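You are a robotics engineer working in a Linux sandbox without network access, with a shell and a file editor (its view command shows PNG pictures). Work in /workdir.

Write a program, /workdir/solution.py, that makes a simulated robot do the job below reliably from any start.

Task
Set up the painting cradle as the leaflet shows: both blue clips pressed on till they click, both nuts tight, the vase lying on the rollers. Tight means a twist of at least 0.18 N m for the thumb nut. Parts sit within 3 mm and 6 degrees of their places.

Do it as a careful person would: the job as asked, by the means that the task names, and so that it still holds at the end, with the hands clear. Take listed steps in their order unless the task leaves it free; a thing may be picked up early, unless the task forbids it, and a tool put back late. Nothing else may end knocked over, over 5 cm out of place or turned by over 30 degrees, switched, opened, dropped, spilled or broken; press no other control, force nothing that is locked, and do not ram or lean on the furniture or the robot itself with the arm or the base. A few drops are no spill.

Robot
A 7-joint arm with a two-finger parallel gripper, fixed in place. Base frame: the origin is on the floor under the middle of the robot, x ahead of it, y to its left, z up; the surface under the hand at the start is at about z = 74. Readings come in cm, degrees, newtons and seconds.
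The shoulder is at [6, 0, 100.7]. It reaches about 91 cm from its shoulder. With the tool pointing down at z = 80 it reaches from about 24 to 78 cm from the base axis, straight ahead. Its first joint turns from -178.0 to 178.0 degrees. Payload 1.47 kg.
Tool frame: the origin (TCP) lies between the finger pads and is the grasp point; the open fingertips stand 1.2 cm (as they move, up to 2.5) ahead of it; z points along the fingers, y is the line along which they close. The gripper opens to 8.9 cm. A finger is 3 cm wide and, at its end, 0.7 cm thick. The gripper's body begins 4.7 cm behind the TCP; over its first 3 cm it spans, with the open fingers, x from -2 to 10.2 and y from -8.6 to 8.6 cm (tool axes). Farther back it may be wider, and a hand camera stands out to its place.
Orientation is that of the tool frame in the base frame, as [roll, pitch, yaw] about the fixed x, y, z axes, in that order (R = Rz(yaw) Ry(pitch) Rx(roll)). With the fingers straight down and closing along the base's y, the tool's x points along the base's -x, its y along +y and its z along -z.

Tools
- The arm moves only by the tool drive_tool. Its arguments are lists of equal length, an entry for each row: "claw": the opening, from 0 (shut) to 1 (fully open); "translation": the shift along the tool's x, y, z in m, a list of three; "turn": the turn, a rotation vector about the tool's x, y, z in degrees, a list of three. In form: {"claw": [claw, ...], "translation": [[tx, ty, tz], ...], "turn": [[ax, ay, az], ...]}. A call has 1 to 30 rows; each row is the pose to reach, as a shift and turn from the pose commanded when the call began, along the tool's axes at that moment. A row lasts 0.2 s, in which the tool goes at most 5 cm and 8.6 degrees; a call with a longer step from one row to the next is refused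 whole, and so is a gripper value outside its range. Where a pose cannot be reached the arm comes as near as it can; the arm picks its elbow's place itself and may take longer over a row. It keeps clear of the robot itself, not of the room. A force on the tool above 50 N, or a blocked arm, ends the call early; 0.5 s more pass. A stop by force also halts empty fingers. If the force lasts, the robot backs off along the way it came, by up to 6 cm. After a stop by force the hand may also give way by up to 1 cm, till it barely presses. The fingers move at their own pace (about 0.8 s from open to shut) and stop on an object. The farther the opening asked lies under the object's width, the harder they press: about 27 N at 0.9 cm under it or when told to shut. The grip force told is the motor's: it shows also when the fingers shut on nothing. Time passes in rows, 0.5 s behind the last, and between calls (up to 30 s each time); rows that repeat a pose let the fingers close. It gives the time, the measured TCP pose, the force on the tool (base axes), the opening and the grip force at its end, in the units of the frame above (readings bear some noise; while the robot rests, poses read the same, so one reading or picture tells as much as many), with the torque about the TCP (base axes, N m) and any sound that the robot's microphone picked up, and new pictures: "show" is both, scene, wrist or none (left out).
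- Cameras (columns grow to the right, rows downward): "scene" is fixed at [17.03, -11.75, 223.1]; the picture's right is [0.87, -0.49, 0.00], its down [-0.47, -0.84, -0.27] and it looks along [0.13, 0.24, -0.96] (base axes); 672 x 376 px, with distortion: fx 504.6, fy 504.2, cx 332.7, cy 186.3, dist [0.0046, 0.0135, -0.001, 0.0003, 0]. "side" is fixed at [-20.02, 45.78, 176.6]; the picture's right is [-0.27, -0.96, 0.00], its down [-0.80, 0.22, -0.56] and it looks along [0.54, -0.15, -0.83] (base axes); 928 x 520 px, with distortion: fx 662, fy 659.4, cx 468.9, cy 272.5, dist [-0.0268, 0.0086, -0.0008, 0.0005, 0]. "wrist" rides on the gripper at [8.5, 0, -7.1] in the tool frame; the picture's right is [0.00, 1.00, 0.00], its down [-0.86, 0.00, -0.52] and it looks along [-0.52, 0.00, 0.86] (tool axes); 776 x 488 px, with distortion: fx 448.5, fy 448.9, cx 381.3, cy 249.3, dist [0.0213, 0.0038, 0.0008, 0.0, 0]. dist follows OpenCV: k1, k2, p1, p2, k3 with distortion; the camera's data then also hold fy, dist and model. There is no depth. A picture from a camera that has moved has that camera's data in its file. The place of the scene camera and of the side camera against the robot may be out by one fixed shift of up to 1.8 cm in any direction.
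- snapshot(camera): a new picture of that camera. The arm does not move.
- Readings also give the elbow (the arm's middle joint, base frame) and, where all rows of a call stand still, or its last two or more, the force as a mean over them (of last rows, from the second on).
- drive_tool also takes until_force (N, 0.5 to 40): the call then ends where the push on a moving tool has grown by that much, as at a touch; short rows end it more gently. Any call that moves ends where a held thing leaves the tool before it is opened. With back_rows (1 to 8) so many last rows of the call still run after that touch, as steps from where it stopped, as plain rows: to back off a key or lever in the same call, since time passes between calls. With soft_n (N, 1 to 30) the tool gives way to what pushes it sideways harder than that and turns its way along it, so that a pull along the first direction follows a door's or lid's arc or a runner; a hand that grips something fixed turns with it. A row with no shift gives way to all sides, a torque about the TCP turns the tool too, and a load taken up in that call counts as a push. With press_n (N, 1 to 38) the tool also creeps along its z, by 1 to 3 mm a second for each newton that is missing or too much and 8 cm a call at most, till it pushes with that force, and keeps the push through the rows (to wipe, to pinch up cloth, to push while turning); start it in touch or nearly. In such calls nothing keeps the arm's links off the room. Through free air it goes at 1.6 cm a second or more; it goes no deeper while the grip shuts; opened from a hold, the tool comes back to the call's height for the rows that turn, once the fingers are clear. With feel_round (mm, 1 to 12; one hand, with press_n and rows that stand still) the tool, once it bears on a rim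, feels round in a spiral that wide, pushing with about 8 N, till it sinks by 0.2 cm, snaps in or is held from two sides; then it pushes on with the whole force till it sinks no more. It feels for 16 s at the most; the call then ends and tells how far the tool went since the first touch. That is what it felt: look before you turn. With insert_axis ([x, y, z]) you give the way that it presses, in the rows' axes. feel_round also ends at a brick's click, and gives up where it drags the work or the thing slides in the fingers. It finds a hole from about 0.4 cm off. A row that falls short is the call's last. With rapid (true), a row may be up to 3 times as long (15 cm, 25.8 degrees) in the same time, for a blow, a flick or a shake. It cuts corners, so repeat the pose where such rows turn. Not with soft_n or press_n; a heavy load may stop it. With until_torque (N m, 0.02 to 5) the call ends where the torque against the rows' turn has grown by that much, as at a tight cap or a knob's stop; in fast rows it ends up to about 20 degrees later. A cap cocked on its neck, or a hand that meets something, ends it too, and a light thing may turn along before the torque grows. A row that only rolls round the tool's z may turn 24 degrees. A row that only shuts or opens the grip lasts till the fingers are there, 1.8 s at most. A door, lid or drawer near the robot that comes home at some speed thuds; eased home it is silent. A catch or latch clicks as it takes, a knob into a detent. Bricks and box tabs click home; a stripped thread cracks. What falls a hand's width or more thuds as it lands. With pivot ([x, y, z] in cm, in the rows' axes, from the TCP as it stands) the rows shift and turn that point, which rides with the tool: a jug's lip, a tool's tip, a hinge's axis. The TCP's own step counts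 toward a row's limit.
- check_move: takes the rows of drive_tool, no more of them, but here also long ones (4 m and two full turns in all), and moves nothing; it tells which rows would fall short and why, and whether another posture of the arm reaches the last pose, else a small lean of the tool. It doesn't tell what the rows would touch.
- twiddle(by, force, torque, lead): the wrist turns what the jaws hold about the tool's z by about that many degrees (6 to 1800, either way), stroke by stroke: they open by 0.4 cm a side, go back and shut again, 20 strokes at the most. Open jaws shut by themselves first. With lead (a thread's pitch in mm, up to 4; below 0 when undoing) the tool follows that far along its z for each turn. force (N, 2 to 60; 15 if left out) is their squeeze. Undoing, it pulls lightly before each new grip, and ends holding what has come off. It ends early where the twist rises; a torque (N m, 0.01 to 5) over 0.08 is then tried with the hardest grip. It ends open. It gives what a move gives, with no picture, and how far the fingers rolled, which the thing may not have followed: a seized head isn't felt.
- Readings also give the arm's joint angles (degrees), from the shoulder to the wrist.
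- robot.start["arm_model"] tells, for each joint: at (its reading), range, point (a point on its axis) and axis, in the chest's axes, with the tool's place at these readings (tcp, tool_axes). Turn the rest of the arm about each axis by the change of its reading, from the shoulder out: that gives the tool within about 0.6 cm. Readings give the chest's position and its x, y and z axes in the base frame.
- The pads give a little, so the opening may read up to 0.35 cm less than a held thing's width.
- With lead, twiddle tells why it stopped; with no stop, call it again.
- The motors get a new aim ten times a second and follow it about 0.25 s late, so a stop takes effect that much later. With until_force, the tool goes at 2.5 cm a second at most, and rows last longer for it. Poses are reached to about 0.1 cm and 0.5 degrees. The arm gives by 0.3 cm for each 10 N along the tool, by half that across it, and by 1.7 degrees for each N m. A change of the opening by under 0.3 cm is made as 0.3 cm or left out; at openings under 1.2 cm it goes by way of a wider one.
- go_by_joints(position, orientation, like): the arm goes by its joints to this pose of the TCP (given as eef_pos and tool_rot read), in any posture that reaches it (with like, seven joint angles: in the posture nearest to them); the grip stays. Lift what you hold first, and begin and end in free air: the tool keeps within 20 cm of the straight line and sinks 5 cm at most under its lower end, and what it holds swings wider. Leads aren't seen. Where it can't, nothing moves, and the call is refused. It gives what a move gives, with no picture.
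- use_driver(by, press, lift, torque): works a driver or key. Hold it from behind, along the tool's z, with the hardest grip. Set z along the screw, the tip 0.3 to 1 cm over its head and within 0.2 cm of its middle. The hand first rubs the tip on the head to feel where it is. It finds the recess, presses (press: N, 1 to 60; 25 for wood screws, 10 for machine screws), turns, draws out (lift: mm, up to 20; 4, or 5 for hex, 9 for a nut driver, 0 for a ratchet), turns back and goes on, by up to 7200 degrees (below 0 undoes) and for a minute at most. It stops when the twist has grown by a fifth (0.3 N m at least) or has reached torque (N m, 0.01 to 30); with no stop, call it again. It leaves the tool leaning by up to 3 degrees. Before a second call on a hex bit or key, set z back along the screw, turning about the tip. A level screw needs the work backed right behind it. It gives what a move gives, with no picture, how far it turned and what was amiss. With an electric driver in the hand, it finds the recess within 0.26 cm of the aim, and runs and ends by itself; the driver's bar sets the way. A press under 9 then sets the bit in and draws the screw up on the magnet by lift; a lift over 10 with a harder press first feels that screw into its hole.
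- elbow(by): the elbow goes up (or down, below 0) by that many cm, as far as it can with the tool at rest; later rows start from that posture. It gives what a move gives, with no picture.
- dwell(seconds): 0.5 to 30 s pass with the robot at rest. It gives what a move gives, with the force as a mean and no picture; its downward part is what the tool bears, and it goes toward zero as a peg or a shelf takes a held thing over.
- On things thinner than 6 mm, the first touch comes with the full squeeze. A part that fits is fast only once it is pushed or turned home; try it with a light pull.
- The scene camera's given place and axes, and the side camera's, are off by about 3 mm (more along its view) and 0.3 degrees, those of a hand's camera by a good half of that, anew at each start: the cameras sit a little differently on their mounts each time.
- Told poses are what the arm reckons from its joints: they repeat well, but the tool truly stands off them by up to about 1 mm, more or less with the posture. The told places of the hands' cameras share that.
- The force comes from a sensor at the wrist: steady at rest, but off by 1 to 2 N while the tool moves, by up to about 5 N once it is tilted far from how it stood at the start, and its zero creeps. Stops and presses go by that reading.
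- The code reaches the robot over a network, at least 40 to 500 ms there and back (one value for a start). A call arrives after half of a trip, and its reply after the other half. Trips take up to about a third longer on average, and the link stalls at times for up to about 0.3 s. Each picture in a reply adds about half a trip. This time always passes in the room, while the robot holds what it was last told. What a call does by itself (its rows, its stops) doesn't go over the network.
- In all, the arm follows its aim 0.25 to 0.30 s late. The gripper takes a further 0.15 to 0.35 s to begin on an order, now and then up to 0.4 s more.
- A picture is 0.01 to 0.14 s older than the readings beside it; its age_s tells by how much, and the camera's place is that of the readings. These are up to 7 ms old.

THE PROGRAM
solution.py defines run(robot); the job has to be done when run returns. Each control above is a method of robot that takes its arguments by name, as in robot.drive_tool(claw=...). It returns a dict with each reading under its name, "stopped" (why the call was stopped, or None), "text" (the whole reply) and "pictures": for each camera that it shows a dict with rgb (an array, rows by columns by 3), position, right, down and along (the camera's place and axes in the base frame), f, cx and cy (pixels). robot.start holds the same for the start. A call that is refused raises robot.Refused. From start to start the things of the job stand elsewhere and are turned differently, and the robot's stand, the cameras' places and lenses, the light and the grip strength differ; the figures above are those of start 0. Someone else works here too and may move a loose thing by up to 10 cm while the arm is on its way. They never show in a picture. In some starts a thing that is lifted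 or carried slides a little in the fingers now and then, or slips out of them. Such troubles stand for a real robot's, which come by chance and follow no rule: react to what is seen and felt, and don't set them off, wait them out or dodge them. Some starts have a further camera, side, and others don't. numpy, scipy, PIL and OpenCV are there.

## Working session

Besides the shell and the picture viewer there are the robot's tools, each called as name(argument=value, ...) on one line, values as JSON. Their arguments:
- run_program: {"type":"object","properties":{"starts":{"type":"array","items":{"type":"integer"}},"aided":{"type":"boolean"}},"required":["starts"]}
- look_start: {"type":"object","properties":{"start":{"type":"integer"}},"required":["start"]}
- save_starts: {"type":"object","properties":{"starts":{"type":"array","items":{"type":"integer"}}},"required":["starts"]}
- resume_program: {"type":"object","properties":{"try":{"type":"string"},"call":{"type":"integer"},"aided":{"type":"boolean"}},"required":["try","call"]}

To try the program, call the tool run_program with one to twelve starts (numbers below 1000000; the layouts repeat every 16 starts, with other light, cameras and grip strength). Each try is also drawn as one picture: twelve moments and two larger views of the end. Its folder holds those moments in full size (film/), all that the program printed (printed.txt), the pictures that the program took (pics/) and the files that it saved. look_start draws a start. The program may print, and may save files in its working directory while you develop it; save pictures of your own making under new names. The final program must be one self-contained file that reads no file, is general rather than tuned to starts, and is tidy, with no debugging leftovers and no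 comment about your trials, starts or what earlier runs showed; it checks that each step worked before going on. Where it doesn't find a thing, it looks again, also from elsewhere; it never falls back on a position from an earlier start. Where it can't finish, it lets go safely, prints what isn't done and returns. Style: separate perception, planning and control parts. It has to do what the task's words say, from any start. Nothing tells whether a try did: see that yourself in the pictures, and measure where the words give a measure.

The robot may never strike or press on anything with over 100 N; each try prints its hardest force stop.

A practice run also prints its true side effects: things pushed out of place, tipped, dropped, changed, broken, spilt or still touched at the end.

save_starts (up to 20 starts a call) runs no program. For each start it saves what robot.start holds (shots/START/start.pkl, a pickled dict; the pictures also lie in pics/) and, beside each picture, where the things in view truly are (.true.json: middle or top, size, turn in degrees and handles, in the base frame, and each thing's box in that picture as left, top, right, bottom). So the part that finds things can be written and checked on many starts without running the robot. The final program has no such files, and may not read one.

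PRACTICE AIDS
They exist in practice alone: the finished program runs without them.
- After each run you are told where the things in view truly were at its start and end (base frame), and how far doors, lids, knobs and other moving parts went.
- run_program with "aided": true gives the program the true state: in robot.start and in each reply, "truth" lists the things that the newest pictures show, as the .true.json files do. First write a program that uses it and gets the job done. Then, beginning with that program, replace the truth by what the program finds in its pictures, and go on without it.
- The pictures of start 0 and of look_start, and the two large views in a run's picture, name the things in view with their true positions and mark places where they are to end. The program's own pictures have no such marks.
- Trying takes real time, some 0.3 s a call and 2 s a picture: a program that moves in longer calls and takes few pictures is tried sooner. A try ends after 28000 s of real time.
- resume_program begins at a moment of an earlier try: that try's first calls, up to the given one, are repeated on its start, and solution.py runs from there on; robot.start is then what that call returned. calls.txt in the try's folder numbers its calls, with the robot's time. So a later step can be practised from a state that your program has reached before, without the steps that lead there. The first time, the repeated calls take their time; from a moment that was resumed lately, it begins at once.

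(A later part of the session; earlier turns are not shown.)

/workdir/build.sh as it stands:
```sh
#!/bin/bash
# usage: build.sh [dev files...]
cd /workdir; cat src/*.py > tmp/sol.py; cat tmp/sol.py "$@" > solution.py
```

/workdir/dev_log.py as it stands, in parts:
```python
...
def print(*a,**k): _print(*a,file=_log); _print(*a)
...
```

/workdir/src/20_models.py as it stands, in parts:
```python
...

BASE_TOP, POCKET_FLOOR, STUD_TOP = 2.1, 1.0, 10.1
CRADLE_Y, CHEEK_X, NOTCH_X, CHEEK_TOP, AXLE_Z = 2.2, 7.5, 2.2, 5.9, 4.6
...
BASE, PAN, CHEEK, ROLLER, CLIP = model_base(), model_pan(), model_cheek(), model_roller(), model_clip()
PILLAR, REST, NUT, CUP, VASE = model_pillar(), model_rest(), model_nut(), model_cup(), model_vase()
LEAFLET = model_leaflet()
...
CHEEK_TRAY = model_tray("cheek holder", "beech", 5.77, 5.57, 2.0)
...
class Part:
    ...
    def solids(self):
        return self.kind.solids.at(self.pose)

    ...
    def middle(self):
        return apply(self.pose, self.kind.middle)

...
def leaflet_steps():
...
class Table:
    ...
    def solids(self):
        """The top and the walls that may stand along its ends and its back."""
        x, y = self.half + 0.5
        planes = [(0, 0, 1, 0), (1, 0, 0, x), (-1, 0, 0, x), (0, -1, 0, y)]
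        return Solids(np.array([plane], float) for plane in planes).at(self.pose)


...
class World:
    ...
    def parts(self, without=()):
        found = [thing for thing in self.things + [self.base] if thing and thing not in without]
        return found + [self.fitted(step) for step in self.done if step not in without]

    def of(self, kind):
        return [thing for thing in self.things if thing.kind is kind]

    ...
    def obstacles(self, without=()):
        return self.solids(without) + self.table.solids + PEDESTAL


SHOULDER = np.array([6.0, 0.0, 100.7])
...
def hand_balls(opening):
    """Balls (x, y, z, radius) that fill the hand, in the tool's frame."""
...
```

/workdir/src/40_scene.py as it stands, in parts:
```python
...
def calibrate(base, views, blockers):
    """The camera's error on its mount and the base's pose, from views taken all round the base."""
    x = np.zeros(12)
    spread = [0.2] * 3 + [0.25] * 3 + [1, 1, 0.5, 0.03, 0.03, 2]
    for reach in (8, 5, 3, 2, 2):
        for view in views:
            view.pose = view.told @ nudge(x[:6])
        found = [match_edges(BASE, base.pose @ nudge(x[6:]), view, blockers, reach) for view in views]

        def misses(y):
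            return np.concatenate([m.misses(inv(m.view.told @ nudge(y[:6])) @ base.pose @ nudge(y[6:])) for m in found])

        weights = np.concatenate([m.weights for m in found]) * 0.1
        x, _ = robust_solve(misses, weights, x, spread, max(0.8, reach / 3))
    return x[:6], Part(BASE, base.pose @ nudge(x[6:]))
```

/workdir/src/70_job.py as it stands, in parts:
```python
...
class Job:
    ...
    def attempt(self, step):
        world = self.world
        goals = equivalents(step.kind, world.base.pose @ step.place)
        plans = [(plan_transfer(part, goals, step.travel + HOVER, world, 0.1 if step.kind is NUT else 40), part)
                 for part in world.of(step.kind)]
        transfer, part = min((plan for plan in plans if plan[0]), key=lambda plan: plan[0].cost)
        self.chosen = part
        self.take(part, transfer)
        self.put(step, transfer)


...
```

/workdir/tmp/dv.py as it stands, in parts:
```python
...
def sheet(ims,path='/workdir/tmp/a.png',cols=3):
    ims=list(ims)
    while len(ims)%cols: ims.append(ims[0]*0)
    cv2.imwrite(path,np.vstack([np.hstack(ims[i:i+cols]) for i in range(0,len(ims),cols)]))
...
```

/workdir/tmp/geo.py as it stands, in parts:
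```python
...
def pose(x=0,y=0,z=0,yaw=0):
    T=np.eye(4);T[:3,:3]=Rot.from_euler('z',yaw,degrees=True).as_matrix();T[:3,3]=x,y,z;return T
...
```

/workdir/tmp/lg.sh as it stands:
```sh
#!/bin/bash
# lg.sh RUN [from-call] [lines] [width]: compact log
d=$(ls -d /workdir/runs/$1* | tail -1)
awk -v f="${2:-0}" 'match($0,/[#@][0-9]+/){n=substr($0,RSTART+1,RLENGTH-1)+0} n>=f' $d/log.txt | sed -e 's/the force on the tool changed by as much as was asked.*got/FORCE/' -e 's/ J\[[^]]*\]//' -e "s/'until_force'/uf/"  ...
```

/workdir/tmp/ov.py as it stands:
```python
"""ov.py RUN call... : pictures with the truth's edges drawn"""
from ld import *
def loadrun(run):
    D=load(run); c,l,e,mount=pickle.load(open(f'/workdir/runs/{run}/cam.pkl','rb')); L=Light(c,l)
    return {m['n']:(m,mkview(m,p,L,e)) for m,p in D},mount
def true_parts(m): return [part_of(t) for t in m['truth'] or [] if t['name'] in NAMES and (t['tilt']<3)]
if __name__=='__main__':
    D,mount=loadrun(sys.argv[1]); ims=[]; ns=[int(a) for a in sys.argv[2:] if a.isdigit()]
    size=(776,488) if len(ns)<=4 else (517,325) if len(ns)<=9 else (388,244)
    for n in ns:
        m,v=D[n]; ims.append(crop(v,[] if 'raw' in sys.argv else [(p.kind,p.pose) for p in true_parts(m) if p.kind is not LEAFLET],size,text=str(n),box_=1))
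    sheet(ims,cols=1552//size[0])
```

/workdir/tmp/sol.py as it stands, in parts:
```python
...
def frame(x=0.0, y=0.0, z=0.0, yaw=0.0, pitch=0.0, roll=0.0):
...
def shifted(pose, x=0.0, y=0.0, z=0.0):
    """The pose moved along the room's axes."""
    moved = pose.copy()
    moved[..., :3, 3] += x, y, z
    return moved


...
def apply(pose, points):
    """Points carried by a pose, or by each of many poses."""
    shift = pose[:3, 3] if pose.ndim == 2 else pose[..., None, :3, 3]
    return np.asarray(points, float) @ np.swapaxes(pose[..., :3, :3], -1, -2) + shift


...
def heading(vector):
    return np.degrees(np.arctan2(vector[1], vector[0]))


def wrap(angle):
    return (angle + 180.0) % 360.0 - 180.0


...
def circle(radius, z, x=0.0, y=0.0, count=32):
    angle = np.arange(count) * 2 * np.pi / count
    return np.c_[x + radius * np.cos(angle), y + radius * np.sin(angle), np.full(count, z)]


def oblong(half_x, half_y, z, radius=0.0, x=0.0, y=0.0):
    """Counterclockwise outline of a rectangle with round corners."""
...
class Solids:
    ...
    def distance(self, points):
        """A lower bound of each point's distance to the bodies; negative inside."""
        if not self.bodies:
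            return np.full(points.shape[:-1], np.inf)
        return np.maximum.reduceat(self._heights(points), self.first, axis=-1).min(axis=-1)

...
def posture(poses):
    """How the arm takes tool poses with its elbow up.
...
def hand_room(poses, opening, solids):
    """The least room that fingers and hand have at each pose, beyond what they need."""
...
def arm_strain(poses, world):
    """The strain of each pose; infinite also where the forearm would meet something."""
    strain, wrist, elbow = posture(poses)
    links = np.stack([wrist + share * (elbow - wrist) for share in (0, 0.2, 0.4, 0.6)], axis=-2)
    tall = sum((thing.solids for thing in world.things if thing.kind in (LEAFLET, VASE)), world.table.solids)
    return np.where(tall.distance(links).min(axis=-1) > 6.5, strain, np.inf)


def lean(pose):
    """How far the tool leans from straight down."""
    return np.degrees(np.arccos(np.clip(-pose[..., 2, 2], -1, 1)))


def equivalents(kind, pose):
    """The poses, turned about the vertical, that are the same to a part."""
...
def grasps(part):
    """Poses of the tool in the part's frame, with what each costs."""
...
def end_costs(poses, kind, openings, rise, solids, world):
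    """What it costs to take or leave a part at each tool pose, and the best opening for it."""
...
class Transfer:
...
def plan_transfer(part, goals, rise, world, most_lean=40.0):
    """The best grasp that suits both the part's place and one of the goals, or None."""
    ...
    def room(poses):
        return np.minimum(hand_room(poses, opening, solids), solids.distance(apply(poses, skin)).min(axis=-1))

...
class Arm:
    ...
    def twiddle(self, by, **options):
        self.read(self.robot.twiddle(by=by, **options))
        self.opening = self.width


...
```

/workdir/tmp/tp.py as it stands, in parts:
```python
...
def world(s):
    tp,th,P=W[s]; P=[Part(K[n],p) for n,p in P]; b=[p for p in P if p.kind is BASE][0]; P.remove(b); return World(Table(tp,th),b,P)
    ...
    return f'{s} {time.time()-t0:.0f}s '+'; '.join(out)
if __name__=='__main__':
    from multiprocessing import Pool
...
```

```bash
cd /workdir; tmp/lg.sh 013 118 200 290 | grep -v "^  #[0-9]* d[0-9]*  t" | grep -v "find\|elbow\|File\|\^\|~~\| take .* s0\|put cradle"
```

```text
  #121 d21 {uf: 8} t275 p[13.53,71.03,77.48] r[-179.9,-14.8,37.3] F[0.2,0.2,0.0] w4.6 g0.0 
    @124 sight_held keeper clip s0.93 d[ 0.03  0.02  0.08  0.49 -0.62 -0.1 ] err[ 0.08  0.01 -0.01] 0.2 tilt0
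> put @125 keeper clip cost1.4 lean15/15 open4.6/3.4
    @127 sight_held keeper clip s0.86 d[-0.09 -0.08 -0.    1.71 -1.68 -0.12] err[-0.05 -0.1  -0.05] -0.3 tilt0
  #129 d7 {uf: 8} t288 p[35.22,41.66,83.42] r[180.0,-14.7,44.8] F[-0.1,-0.5,1.0] w1.95 g22.2 stopped in row 7: FORCE
short 0.11447173161518265 [-0.08 -0.07  0.11]
  #130 d14 {uf: 35} t292 p[35.29,41.72,83.06] r[179.9,-15.3,45.0] F[-6.8,-10.6,22.7] w1.95 g22.2 heard: snap
> take @133 keeper clip cost2.8 lean30/30 open4.6/3.4
    @135 take keeper clip s1.00 d[-0.07 -0.03  0.01 -0.   -0.    0.18] err[ 0.03 -0.01 -0.09] 0.4 tilt0
  #137 d20 {uf: 8} t308 p[24.01,78.1,77.4] r[-179.8,-30.0,109.5] F[0.3,0.3,0.1] w4.6 g0.0 
    @140 sight_held keeper clip s0.86 d[-0.   -0.    0.11  0.2   0.15 -0.2 ] err[0.11 0.08 0.03] 0.4 tilt0
> put @141 keeper clip cost2.8 lean30/30 open4.6/3.4
    @144 sight_held keeper clip s0.83 d[-0.    0.    0.11  0.42 -0.38 -0.06] err[0.05 0.06 0.03] 0.0 tilt0
  #146 d7 {uf: 8} t323 p[45.67,30.96,83.71] r[-180.0,-30.2,44.7] F[0.1,-0.3,-0.2] w1.95 g22.2 stopped in row 6: FORCE
short 0.4571761069734208 [-0.04  0.02  0.46]
  #147 d17 {uf: 35} t327 p[45.78,30.96,82.8] r[-179.8,-30.7,44.7] F[-4.7,-3.7,18.4] w1.95 g22.2 heard: snap
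> take @150 rest pillar cost0.3 lean5/5 open4.8/3.6
  #154 d20 {uf: 8} t343 p[28.43,18.74,79.14] r[180.0,4.9,35.4] F[0.1,0.2,0.2] w4.8 g0.2 
    @157 sight_held rest pillar s0.76 d[ 0.08  0.04  0.08 -0.25  0.32  0.01] err[0.08 0.08 0.  ] -0.0 tilt0
> put @158 rest pillar cost0.3 lean5/5 open4.8/3.6
    @160 sight_held rest pillar s0.75 d[-0.03  0.04  0.05 -0.3  -0.52  0.01] err[ 0.02 -0.01 -0.06] -0.0 tilt0
  #162 d29 {uf: 8} t362 p[26.65,38.13,81.16] r[-179.7,4.9,150.1] F[0.0,-0.1,0.7] w2.18 g23.2 stopped in row 29: FORCE
short -0.04113042419020019 [ 0.04  0.05 -0.04]
> take @165 rest pillar cost0.4 lean0/0 open4.8/3.6
  #169 d21 {uf: 8} t377 p[52.86,37.0,79.29] r[179.9,-0.1,92.6] F[0.1,0.3,0.1] w4.8 g0.1 
    @172 sight_held rest pillar s0.75 d[-0.    0.08  0.07 -0.48  0.03 -0.02] err[ 0.01 -0.05 -0.01] 0.0 tilt0
> put @173 rest pillar cost0.4 lean0/0 open4.8/3.6
    @177 sight_held rest pillar s0.79 d[ 0.07 -0.12  0.1   0.16  0.09 -0.  ] err[0.08 0.   0.03] 0.0 tilt0
  #179 d29 {uf: 8} t400 p[42.32,22.47,81.14] r[-180.0,0.0,-59.9] F[-0.8,0.7,0.4] w2.18 g22.2 stopped in row 29: FORCE
short -0.12669102250563924 [-0.05  0.03 -0.13]
> take @182 hand rest cost0.9 lean5/5 open5.4/4.2
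  #186 d21 {uf: 8} t414 p[26.67,27.82,77.14] r[-179.8,5.2,-40.3] F[0.0,0.2,0.1] w5.38 g0.1 
    @189 sight_held hand rest s0.88 d[ 0.39 -0.42  0.35 -0.26 -0.11 -0.25] err[ 0.4  -0.32  0.26] 0.4 tilt0
> put @190 hand rest cost0.9 lean5/5 open5.4/4.2
    @193 sight_held hand rest s0.97 d[-0.37  0.45  0.35  0.24  0.08 -0.15] err[-0.35  0.41  0.25] -0.2 tilt0
  #195 d11 {uf: 8} t432 p[37.49,27.44,84.95] r[-179.9,5.2,135.0] F[0.0,-0.7,0.7] w2.81 g22.5 stopped in row 11: FORCE
short -0.09842222206566476 [-0.01 -0.05 -0.1 ]
Traceback (most recent call last):
ValueError: min() iterable argument is empty

cpu 20.772627334
```

```bash
cd /workdir; sed -i 's/BASE_TOP, POCKET_FLOOR, STUD_TOP = 2.1, 1.0, 10.1/BASE_TOP, POCKET_FLOOR, STUD_TOP = 2.0, 1.0, 10.1/' src/20_models.py; sed -i 's/^ON_LEVEL = .*/ON_LEVEL = (3.0, 3.0, 1e-4, 1e-4, 1e-4, 20.0)/' src/30_view.py; sed -i 's/^SQUARED = .*/SQUARED = (0.3, 0.3, 1e-4, 1e-4, 1e-4, 1e-4)/; s/0.1 if step.kind is NUT/1 if step.kind is NUT/' src/70_job.py; sed -i 's/\[1, 1, 0.5, 0.03, 0.03, 2\]/[1, 1, 0.5, 1e-4, 1e-4, 2]/' src/40_scene.py; ./build.sh dev_log.py
```

```text
(no output)
```

run_program(starts=[8], aided=true)

```text
start 8: the program ran to its end; ended at 661 s after 255 calls; force stops 0; side effects: none; picture: runs/014_start8/film.png
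truly, at the start (base frame, cm): cradle base middle [38.9, 34.7, 79.0], turned -45.0 degrees; drip pan middle [57.3, 20.4, 74.9], turned -56.0 degrees; slotted cheek middle [25.4, 67.1, 78.0], turned -44.0 degrees; rubber roller middle [-1.9, 64.6, 75.4], turned -131.0 degrees; rest pillar middle [28.4, 18.8, 76.9], turned -140.0 degrees; slotted cheek middle [29.8, 62.9, 78.0], turned -44.0 degrees; rubber roller middle [11.5, 41.0, 75.4], turned 146.0 degrees; rest pillar middle [52.9, 37.1, 76.9], turned -92.0 degrees; hand rest middle [29.8, 25.0, 74.6], turned -41.0 degrees; brush cup middle [73.6, 8.8, 76.4], turned -173.0 degrees; half painted vase middle [72.9, 24.4, 80.0], turned 174.0 degrees; keeper clip middle [13.4, 71.0, 74.9], turned -53.0 degrees; thumb nut middle [46.3, 9.4, 74.9], turned 149.0 degrees; keeper clip middle [24.0, 78.3, 74.9], turned 19.0 degrees; thumb nut middle [48.0, 15.8, 74.9], turned -174.0 degrees; leaflet middle [56.5, 52.2, 87.3], turned -45.0 degrees
truly, at the end (base frame, cm): cradle base middle [38.9, 34.7, 79.0], turned -45.0 degrees; drip pan middle [40.4, 36.3, 75.9], turned 135.0 degrees; slotted cheek middle [45.8, 31.0, 78.2], turned -45.0 degrees; rubber roller middle [38.9, 34.7, 79.6], turned -45.0 degrees; rest pillar middle [26.7, 38.1, 78.9], turned -24.0 degrees; slotted cheek middle [35.2, 41.6, 78.2], turned -45.0 degrees; rubber roller middle [42.0, 37.8, 79.6], turned 135.0 degrees; rest pillar middle [42.4, 22.5, 78.9], turned -146.0 degrees; hand rest middle [34.6, 30.2, 82.4], turned 135.0 degrees; brush cup middle [50.3, 28.9, 77.4], turned 147.0 degrees; half painted vase middle [72.9, 24.4, 80.0], turned 174.0 degrees; keeper clip middle [35.2, 41.6, 80.7], turned -45.0 degrees; thumb nut middle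 [26.7, 38.0, 84.2], turned -90.0 degrees; keeper clip middle [45.8, 31.0, 80.7], turned -45.0 degrees; thumb nut middle [42.3, 22.5, 84.2], turned -110.0 degrees; leaflet middle [56.5, 52.2, 87.3], turned -45.0 degrees
```

```bash
cd /workdir; n=$(grep -m1 "take @.* thumb nut" runs/014_start8/log.txt | grep -o "@[0-9]*" | tr -d @); tmp/lg.sh 014 $n 200 420 | grep -v "^  #[0-9]* d[0-9]*  t" | grep -v "find\|elbow\|File\|\^\|~~\|put cradle"; tail -5 runs/014_start8/printed.txt
```

```text
> take @198 thumb nut cost0.6 lean0/0 open5.1/3.9
    @201 take thumb nut s0.90 d[-0.06 -0.02 -0.   -0.    0.   -0.  ] err[-0.02  0.02  0.01] 0.0 tilt0
  #203 d21 {uf: 8} t441 p[46.26,9.44,76.75] r[-180.0,-0.2,14.8] F[0.2,0.1,0.0] w5.11 g0.0 
    @204 take thumb nut s0.63 d[-0.02 -0.02 -0.   -0.   -0.   -0.  ] err[-0.04 -0.    0.01] 0.0 tilt0
    @206 take thumb nut s0.73 d[-0.1  -0.04 -0.   -0.    0.   -0.  ] err[-0.05  0.05  0.01] 0.0 tilt0
    @206 sight_held thumb nut s0.77 d[-0.13 -0.04 -0.17 -1.1   4.09 -0.  ] err[-0.18  0.01 -0.16] 0.0 tilt0
> put @207 thumb nut cost0.6 lean0/0 open5.1/3.9
    @210 sight_held thumb nut s0.96 d[ 0.1  -0.1  -0.14  1.7   1.67 -0.  ] err[ 0.13 -0.14 -0.11] 0.0 tilt0
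  #212 d7 {uf: 8} t456 p[26.7,38.04,86.38] r[-179.9,0.0,135.0] F[0.3,-0.1,-0.4] w2.54 g23.2 stopped in row 6: FORCE
short 0.6117836253834099 [ 0.03 -0.07  0.61]
  #213 twidd 0 {'by': 1080,'lead': 1.0,'torque': 0.25} t520 p[26.75,38.03,86.05] r[179.6,0.0,-45.4] F[0.3,0.2,-0.1] w3.82 g0.0 fingers rolled: 1080.0 | strokes: 7
> take @216 thumb nut cost0.7 lean0/0 open5.1/3.9
    @218 take thumb nut s0.91 d[-0.03 -0.02 -0.    0.    0.   -0.  ] err[0.07 0.06 0.01] -0.0 tilt0
  #220 d21 {uf: 8} t535 p[48.13,15.85,76.82] r[179.7,-0.1,2.2] F[0.2,0.3,0.2] w5.15 g0.1 
    @221 take thumb nut s0.72 d[-0.07 -0.01 -0.    0.    0.    0.  ] err[0.01 0.05 0.01] -0.0 tilt0
    @223 take thumb nut s0.66 d[-0.2  -0.02 -0.   -0.    0.   -0.  ] err[-0.    0.01  0.01] -0.0 tilt0
    @223 sight_held thumb nut s0.72 d[-0.2  -0.02 -0.21 -0.15  3.33 -0.  ] err[-0.21 -0.01 -0.2 ] -0.0 tilt0
> put @224 thumb nut cost0.7 lean0/0 open5.1/3.9
    @226 sight_held thumb nut s0.94 d[-0.08  0.07 -0.1  -2.26 -2.19 -0.01] err[-0.08  0.18 -0.05] -0.0 tilt0
  #228 d7 {uf: 8} t547 p[42.36,22.42,86.4] r[-179.9,0.1,-45.0] F[-2.7,-1.0,2.2] w2.61 g23.9 stopped in row 5: FORCE
short 0.595659184859727 [-0.11  0.01  0.6 ]
  #229 twidd 0 {'by': 1080,'lead': 1.0,'torque': 0.25} t609 p[42.29,22.48,86.08] r[179.6,-0.9,-115.0] F[0.5,0.3,0.2] w3.86 g0.0 fingers rolled: 970.0 | strokes: 6
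> take @232 brush cup cost0.5 lean5/5 open6.2/5.0
    @235 take brush cup s0.61 d[-0.33 -0.09  0.   -0.    0.   -0.  ] err[-0.15  0.01  0.01] 0.0 tilt0
  #237 d21 {uf: 8} t627 p[73.44,8.79,78.42] r[-179.8,-5.0,9.3] F[0.4,0.2,0.1] w6.2 g0.1 
    @238 take brush cup s0.58 d[-0.04  0.01  0.    0.   -0.    0.  ] err[-0.19  0.02  0.01] 0.0 tilt0
    @240 take brush cup s0.61 d[-0.2  -0.04 -0.   -0.   -0.   -0.  ] err[-0.21  0.06  0.01] 0.0 tilt0
    @240 sight_held brush cup s0.94 d[ 0.53  0.07  0.41  0.15 -1.06  0.01] err[0.32 0.13 0.41] 0.0 tilt0
> put @241 brush cup cost0.5 lean5/5 open6.2/5.0
    @243 sight_held brush cup s0.91 d[ 0.51 -0.29  0.44 -0.7  -1.44 -0.02] err[ 0.43 -0.14  0.45] 0.0 tilt0
  #245 d7 {uf: 8} t639 p[50.39,29.0,80.26] r[-179.9,-4.9,-30.3] F[-0.5,0.2,0.3] w3.59 g22.7 stopped in row 5: FORCE
short 0.8336947733630069 [-0.03  0.07  0.83]
  #246 d3 {'press_n': 18,'feel_round': 3,'insert_axis': [-0.09,0.0,1.0]} t643 p[50.23,28.92,79.27] r[179.9,-5.4,-30.3] F[0.0,0.4,1.1] w3.59 g22.5 the tool went since the first touch: [-0.05,-0.1,-0.61] | stopped in row 3: it sank and bears again,or is held from two sides; the commanded pose is now the measured one
short -0.1563052266370022 [-0.19 -0.01 -0.16]
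> take @249 vase cost1.8 lean72/18 open7.6/6.4
    @251 take vase s0.72 d[-0.01  0.05  0.   -0.    0.    0.  ] err[0.05 0.07 0.06] 0.0 tilt0
  #253 d20 {uf: 8} t659 p[71.96,23.95,80.83] r[-179.5,-72.1,28.6] F[1.3,0.4,-0.8] w7.6 g0.0 
    @254 take vase s0.38 d[-0.01 -0.05  0.    0.   -0.   -0.  ] err[0.03 0.02 0.06] 0.0 tilt0
! take Trouble: the vase has moved
> search @255 
! search Trouble: no free way for the arm
Traceback (most recent call last):
<run_path>.Trouble: the vase has moved

During handling of the above exception, another exception occurred:

Traceback (most recent call last):
<run_path>.Trouble: no free way for the arm

cpu 22.375647144
```

```bash
cd /workdir; grep -n "twiddle" runs/014_start8/calls.txt | cut -c1-200; cat > dev_x.py <<'E'
def run(robot):
    for i in range(3):
        r=robot.twiddle(by=1080,lead=1.0,torque=0.25); print({k:v for k,v in r.items() if k not in('pictures','truth','text','chest position','chest axes','joint angles','elbow')}); 
        if r['stopped']: break
    print(r['text'][-500:])
E
./build.sh dev_x.py
```

```text
213:213 520.1 s twiddle
229:229 609.0 s twiddle
```

resume_program(try="014_start8", call=213)

```text
start 8: the program ran to its end; ended at 607 s after 2 calls; force stops 0; side effects: none; picture: runs/015_start8/film.png
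truly, at the start (base frame, cm): cradle base middle [38.9, 34.7, 79.0], turned -45.0 degrees; drip pan middle [57.3, 20.4, 74.9], turned -56.0 degrees; slotted cheek middle [25.4, 67.1, 78.0], turned -44.0 degrees; rubber roller middle [-1.9, 64.6, 75.4], turned -131.0 degrees; rest pillar middle [28.4, 18.8, 76.9], turned -140.0 degrees; slotted cheek middle [29.8, 62.9, 78.0], turned -44.0 degrees; rubber roller middle [11.5, 41.0, 75.4], turned 146.0 degrees; rest pillar middle [52.9, 37.1, 76.9], turned -92.0 degrees; hand rest middle [29.8, 25.0, 74.6], turned -41.0 degrees; brush cup middle [73.6, 8.8, 76.4], turned -173.0 degrees; half painted vase middle [72.9, 24.4, 80.0], turned 174.0 degrees; keeper clip middle [13.4, 71.0, 74.9], turned -53.0 degrees; thumb nut middle [46.3, 9.4, 74.9], turned 149.0 degrees; keeper clip middle [24.0, 78.3, 74.9], turned 19.0 degrees; thumb nut middle [48.0, 15.8, 74.9], turned -174.0 degrees; leaflet middle [56.5, 52.2, 87.3], turned -45.0 degrees
truly, at the end (base frame, cm): cradle base middle [38.9, 34.7, 79.0], turned -45.0 degrees; drip pan middle [40.4, 36.3, 75.9], turned 135.0 degrees; slotted cheek middle [45.8, 31.0, 78.2], turned -45.0 degrees; rubber roller middle [38.8, 34.7, 79.6], turned -45.0 degrees; rest pillar middle [26.7, 38.1, 78.9], turned -24.0 degrees; slotted cheek middle [35.2, 41.6, 78.2], turned -45.0 degrees; rubber roller middle [42.0, 37.8, 79.6], turned 135.0 degrees; rest pillar middle [42.4, 22.5, 78.9], turned -146.0 degrees; hand rest middle [34.6, 30.2, 82.4], turned 135.0 degrees; brush cup middle [73.6, 8.8, 76.4], turned -173.0 degrees; half painted vase middle [72.9, 24.4, 80.0], turned 174.0 degrees; keeper clip middle [35.2, 41.6, 80.7], turned -45.0 degrees; thumb nut middle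 [26.7, 38.0, 83.9], turned -110.0 degrees; keeper clip middle [45.8, 31.0, 80.7], turned -45.0 degrees; thumb nut middle [48.0, 15.8, 74.9], turned -174.0 degrees; roller holder middle [19.8, 53.0, 74.7], turned -45.0 degrees
{'stopped': None, 'time_s': 581.9, 'eef_pos': [26.73, 38.03, 85.74], 'tool_rot': [179.7, 0.6, -85.5], 'contact_force': [0.5, 0.5, 0.1], 'mean force': [0.4, 0.44, 0.05], 'ft_torque': [-0.07, 0.09, 0.01], 'gripper_width': 3.82, 'gripper_force': 0.0, 'fingers rolled': 940.0, 'strokes': 6}
{'stopped': 'the twist at the wrist rose to the torque asked for', 'time_s': 606.6, 'eef_pos': [26.77, 38.01, 85.73], 'tool_rot': [-179.8, 0.9, -3.6], 'contact_force': [0.4, 0.2, 0.1], 'mean force': [0.81, 0.35, 0.02], 'ft_torque': [-0.04, 0.06, 0.0], 'gripper_width': 3.82, 'gripper_force': 0.0, 'fingers rolled': 132.0, 'strokes': 3}
time_s: 606.6
eef_pos: [26.77, 38.01, 85.73]
tool_rot: [-179.8, 0.9, -3.6]
contact_force: [0.4, 0.2, 0.1]
mean force: [0.81, 0.35, 0.02]
ft_torque: [-0.04, 0.06, 0.0]
gripper_width: 3.82
gripper_force: 0.0
joint angles: [31.3, 2.8, 29.7, 133.7, -0.7, 44.1, 65.2]
elbow: [9.8, 5.3, 129.7]
chest position: [0.01, -0.02, 100.71]
chest axes: [[1.0, 0.0, 0.0], [0.0, 1.0, 0.0], [0.0, 0.0, 1.0]]
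fingers rolled: 132.0
strokes: 3
stopped: the twist at the wrist rose to the torque asked for
```

```bash
cd /workdir; cat > dev_x.py <<'E'
def run(robot):
    def tw(t,by=1080):
        r=robot.twiddle(by=by,lead=1.0,torque=t); print(t,r['fingers rolled'],r['strokes'],r['stopped'],r.get('heard'),r['tool_rot'][2]); return r
    tw(.25); tw(.25)
    r=robot.drive_tool(claw=[0.1],translation=[[0,0,0]],turn=[[0,0,0]]); print(r['gripper_force'],r['ft_torque'])
    out=[]
    for i in range(8):
        r=robot.drive_tool(claw=[0.1],translation=[[0,0,0]],turn=[[0,0,.4]]); out.append((r['tool_rot'][2],r['ft_torque'][2]))
    print(out)
    for t in (.35,.5,.8,1.2): tw(t,120)
E
./build.sh dev_x.py
```

```text
(no output)
```

resume_program(try="014_start8", call=213)

```text
start 8: the program ran to its end; ended at 698 s after 15 calls; force stops 0; side effects: none; picture: runs/016_start8/film.png
truly, at the start (base frame, cm): cradle base middle [38.9, 34.7, 79.0], turned -45.0 degrees; drip pan middle [57.3, 20.4, 74.9], turned -56.0 degrees; slotted cheek middle [25.4, 67.1, 78.0], turned -44.0 degrees; rubber roller middle [-1.9, 64.6, 75.4], turned -131.0 degrees; rest pillar middle [28.4, 18.8, 76.9], turned -140.0 degrees; slotted cheek middle [29.8, 62.9, 78.0], turned -44.0 degrees; rubber roller middle [11.5, 41.0, 75.4], turned 146.0 degrees; rest pillar middle [52.9, 37.1, 76.9], turned -92.0 degrees; hand rest middle [29.8, 25.0, 74.6], turned -41.0 degrees; brush cup middle [73.6, 8.8, 76.4], turned -173.0 degrees; half painted vase middle [72.9, 24.4, 80.0], turned 174.0 degrees; keeper clip middle [13.4, 71.0, 74.9], turned -53.0 degrees; thumb nut middle [46.3, 9.4, 74.9], turned 149.0 degrees; keeper clip middle [24.0, 78.3, 74.9], turned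 19.0 degrees; thumb nut middle [48.0, 15.8, 74.9], turned -174.0 degrees; leaflet middle [56.5, 52.2, 87.3], turned -45.0 degrees
truly, at the end (base frame, cm): cradle base middle [38.9, 34.6, 79.0], turned -45.0 degrees; drip pan middle [40.4, 36.3, 75.9], turned 135.0 degrees; slotted cheek middle [45.8, 31.0, 78.2], turned -45.0 degrees; rubber roller middle [38.8, 34.7, 79.6], turned -45.0 degrees; rest pillar middle [26.7, 38.1, 78.9], turned -24.0 degrees; slotted cheek middle [35.2, 41.6, 78.2], turned -45.0 degrees; rubber roller middle [42.0, 37.8, 79.6], turned 135.0 degrees; rest pillar middle [42.4, 22.5, 78.9], turned -146.0 degrees; hand rest middle [34.6, 30.2, 82.4], turned 135.0 degrees; brush cup middle [73.6, 8.8, 76.4], turned -173.0 degrees; half painted vase middle [72.9, 24.4, 80.0], turned 174.0 degrees; keeper clip middle [35.2, 41.6, 80.7], turned -45.0 degrees; thumb nut middle [26.7, 38.0, 83.9], turned -116.0 degrees; keeper clip middle [45.8, 31.0, 80.7], turned -45.0 degrees; thumb nut middle [48.0, 15.8, 74.9], turned -174.0 degrees; roller holder middle [19.8, 53.0, 74.7], turned -45.0 degrees
0.25 940.0 6 None None -85.5
0.25 132.0 3 the twist at the wrist rose to the torque asked for None -3.6
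28.0 [0.1, 0.09, -0.05]
[(-3.8, 0.16), (-4.1, 0.13), (-4.5, 0.17), (-4.7, 0.15), (-5.1, 0.23), (-5.4, 0.22), (-6.1, 0.26), (-6.4, 0.26)]
0.35 62.0 3 the twist at the wrist rose to the torque asked for None -13.5
0.5 120.0 2 None None -73.3
0.8 120.0 2 None None -72.8
1.2 120.0 2 None None -72.2
```

```bash
cd /workdir; python tmp/ov.py 014_start8 206 210 235 240 251 254
```

```text
(no output)
```

View /workdir/tmp/a.png

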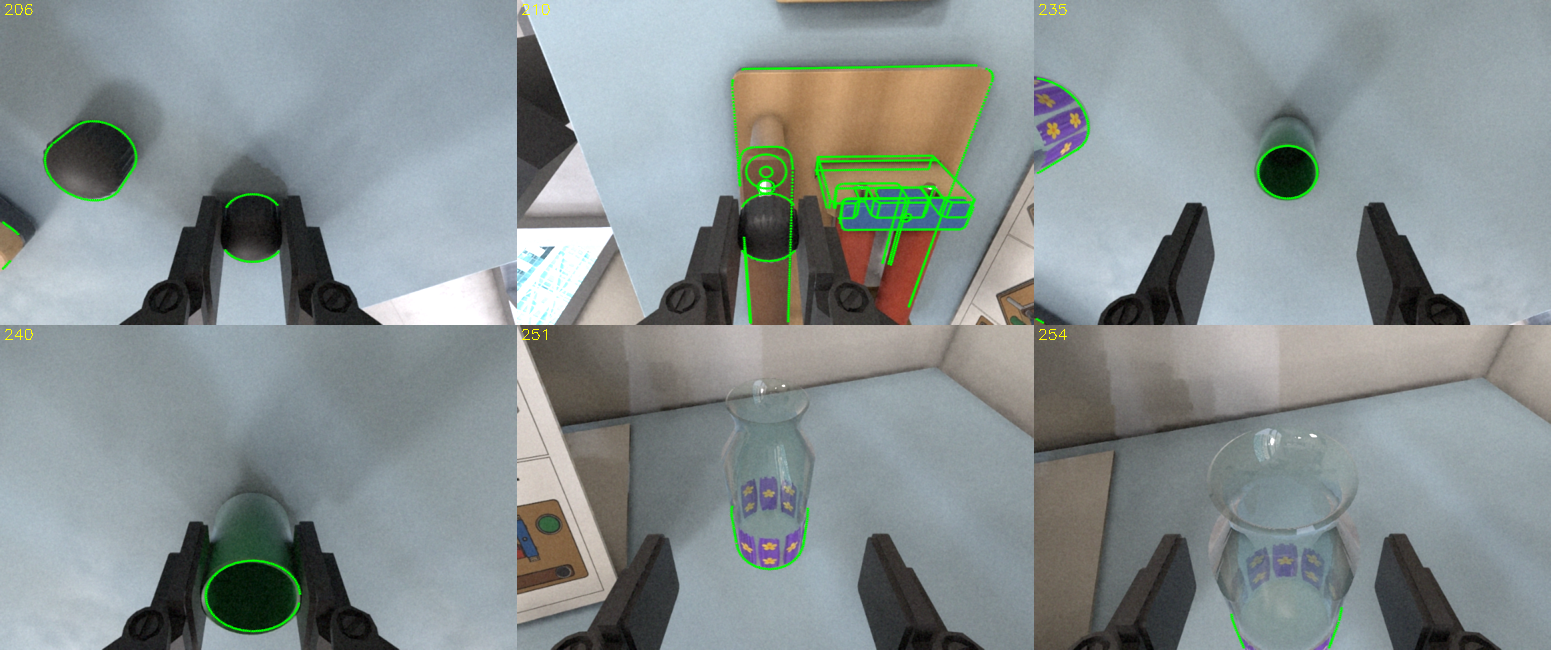

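```bash
cd /workdir; cat > tmp/tq.py <<'E'
from tp import *
for s in sorted(W):
    w=world(s)
    for st in leaflet_steps():
        p=min((p for p in w.things if p.kind is st.kind),key=lambda p:norm(p.middle-SHOULDER))
        tr=plan_transfer(p,equivalents(st.kind,w.base.pose@st.place),st.travel+2,w,1 if st.kind is NUT else 40)
        if tr is None:
            tools,c=grasps(p); P=(equivalents(p.kind,p.pose)@tools[:,None]).reshape(-1,4,4); k=p.kind
            a=np.isfinite(posture(P)[0]); b=a&np.isfinite(arm_strain(P,w))&np.isfinite(arm_strain(shifted(P,z=2.5),w))&np.isfinite(arm_strain(P@frame(z=-7),w))
            sol_=w.obstacles([p]); room=hand_room(P,k.width+.8,sol_); room2=np.minimum(room,hand_room(P@frame(z=-7),k.width+.8,sol_))
            near=min(w.parts([p]),key=lambda o:o.solids.distance(p.middle[None]+[0,0,2])[0] if o.kind is not CHEEK_TRAY else 99)
            ends=end_costs(equivalents(st.kind,w.base.pose@st.place)@tools[:,None],k,[k.width+.6],st.travel+2,sol_,w)[0]
            print(s,k.name,f'r{norm(p.middle[:2]-SHOULDER[:2]):.0f} rel{wrap(2*(heading(p.pose[:3,0])-heading(p.middle-SHOULDER)))/2:.0f} T{apply(inv(w.table.pose),p.middle)[:2].round(0)} reach {a.sum()} lean>={lean(P[a]).min() if a.any() else 0:.0f} all {b.sum()} lean>={lean(P[b]).min() if b.any() else 0:.0f} room {room[b].max() if b.any() else 0:.2f} {room2[b].max() if b.any() else 0:.2f} freelean {lean(P[b&(room2>0)]).min() if (b&(room2>0)).any() else -1:.0f} near {near.kind.name} {near.solids.distance(p.middle[None])[0]:.1f} ends {np.isfinite(ends).sum()}')
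        w.things.remove(p); w.done.append(st)
E
./build.sh; python tmp/tq.py
```

```text
1 drip pan r63 rel-50 T[26.  0.] reach 56 lean>=0 all 52 lean>=0 room -0.18 -0.18 freelean -1 near rest pillar 5.8 ends 78
1 thumb nut r73 rel76 T[44. -0.] reach 348 lean>=5 all 318 lean>=5 room 0.40 0.40 freelean 5 near brush cup 5.7 ends 862
2 keeper clip r86 rel-13 T[-49.  -0.] reach 16 lean>=45 all 10 lean>=45 room 0.83 0.83 freelean 45 near roller holder 10.6 ends 56
3 slotted cheek r83 rel-24 T[-22.  20.] reach 12 lean>=35 all 8 lean>=35 room -1.80 -1.80 freelean -1 near slotted cheek 5.0 ends 40
3 slotted cheek r85 rel-28 T[-28.  20.] reach 4 lean>=50 all 0 lean>=0 room 0.00 0.00 freelean -1 near leaflet 12.0 ends 44
4 slotted cheek r67 rel2 T[-23.  16.] reach 30 lean>=0 all 28 lean>=0 room -0.18 -0.18 freelean -1 near slotted cheek 5.1 ends 28
4 thumb nut r31 rel-54 T[ 11. -20.] reach 822 lean>=0 all 726 lean>=0 room 0.06 0.06 freelean 5 near vase 3.9 ends 834
6 keeper clip r80 rel46 T[-50.   2.] reach 24 lean>=40 all 24 lean>=40 room 0.83 0.83 freelean 40 near roller holder 15.4 ends 60
9 rubber roller r69 rel-31 T[-53.  -3.] reach 80 lean>=0 all 68 lean>=0 room 0.09 0.09 freelean 65 near keeper clip 16.9 ends 174
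9 thumb nut r77 rel17 T[27.  5.] reach 192 lean>=15 all 172 lean>=15 room 0.40 0.40 freelean 15 near leaflet 6.1 ends 796
10 thumb nut r61 rel56 T[32.  2.] reach 758 lean>=0 all 656 lean>=0 room 0.40 0.40 freelean 0 near vase 5.9 ends 780
14 drip pan r82 rel-27 T[38. 16.] reach 12 lean>=35 all 8 lean>=35 room -0.50 -0.50 freelean -1 near vase 14.8 ends 78
14 slotted cheek r70 rel-9 T[-29.  11.] reach 28 lean>=0 all 26 lean>=0 room -0.27 -0.27 freelean -1 near slotted cheek 5.0 ends 22
15 rest pillar r83 rel63 T[27. 18.] reach 82 lean>=30 all 52 lean>=30 room -0.53 -0.53 freelean -1 near leaflet 6.3 ends 722
```

```bash
cd /workdir; cat > tmp/plot.py <<'E'
from tp import *
def draw(w,tools=(),text='',sc=4.2,opening=3):
    im=np.full((330,517,3),255,np.uint8); B=inv(w.table.pose)
    def px(p): q=apply(B,p); return np.stack([258+sc*q[...,0],135-sc*q[...,1]],-1).astype(np.int32)
    cv2.polylines(im,[px(apply(w.table.pose,oblong(*w.table.half,0)))],True,(150,150,150))
    for p in w.parts():
        col={'red':(0,0,255),'blue':(255,0,0),'green':(0,160,0),'purple':(200,0,200),'black':(0,0,0),'steel':(120,120,120)}.get(p.kind.colour,(0,120,180))
        cv2.polylines(im,[cv2.convexHull(px(apply(p.pose,p.kind.corners)))],True,col)
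        if p.kind is LEAFLET: cv2.polylines(im,[px(apply(p.pose,[[-21,13.5,0],[21,13.5,0]]))],True,col)
    c=tuple(px(SHOULDER).tolist()); cv2.circle(im,c,int(72*sc),(200,200,200)); cv2.circle(im,c,5,(0,0,0),-1)
    for t in tools:
        b=hand_balls(opening); P=apply(t,b[:,:3]); d=w.obstacles().distance(P)-b[:,3]
        for q,r,e in zip(px(P),b[:,3],d): cv2.circle(im,tuple(q.tolist()),int(r*sc),(0,0,255) if e<.6 and r>.7 else (0,200,0))
    cv2.putText(im,text,(3,320),0,.5,(0,0,0),1); return im
if __name__=='__main__':
    ims=[]
    for s,k in ((3,CHEEK),(4,CHEEK),(14,CHEEK),(14,PAN),(15,PILLAR),(9,ROLLER)):
        w=world(s); best=None
        for p in w.of(k):
            if plan_transfer(p,equivalents(k,w.base.pose@[st for st in leaflet_steps() if st.kind is k][0].place),3,w) is None:
                P=(equivalents(k,p.pose)@grasps(p)[0][:,None]).reshape(-1,4,4); P=P[np.isfinite(arm_strain(P,w))&(lean(P)<55)]
                if len(P): r=hand_room(P,k.width+.8,w.obstacles([p])); best=P[r.argmax()]
        ims.append(draw(w,[] if best is None else [best],f'{s} {k.name}',opening=k.width+.8))
    sheet(ims)
E
python tmp/plot.py
```

```text
(no output)
```

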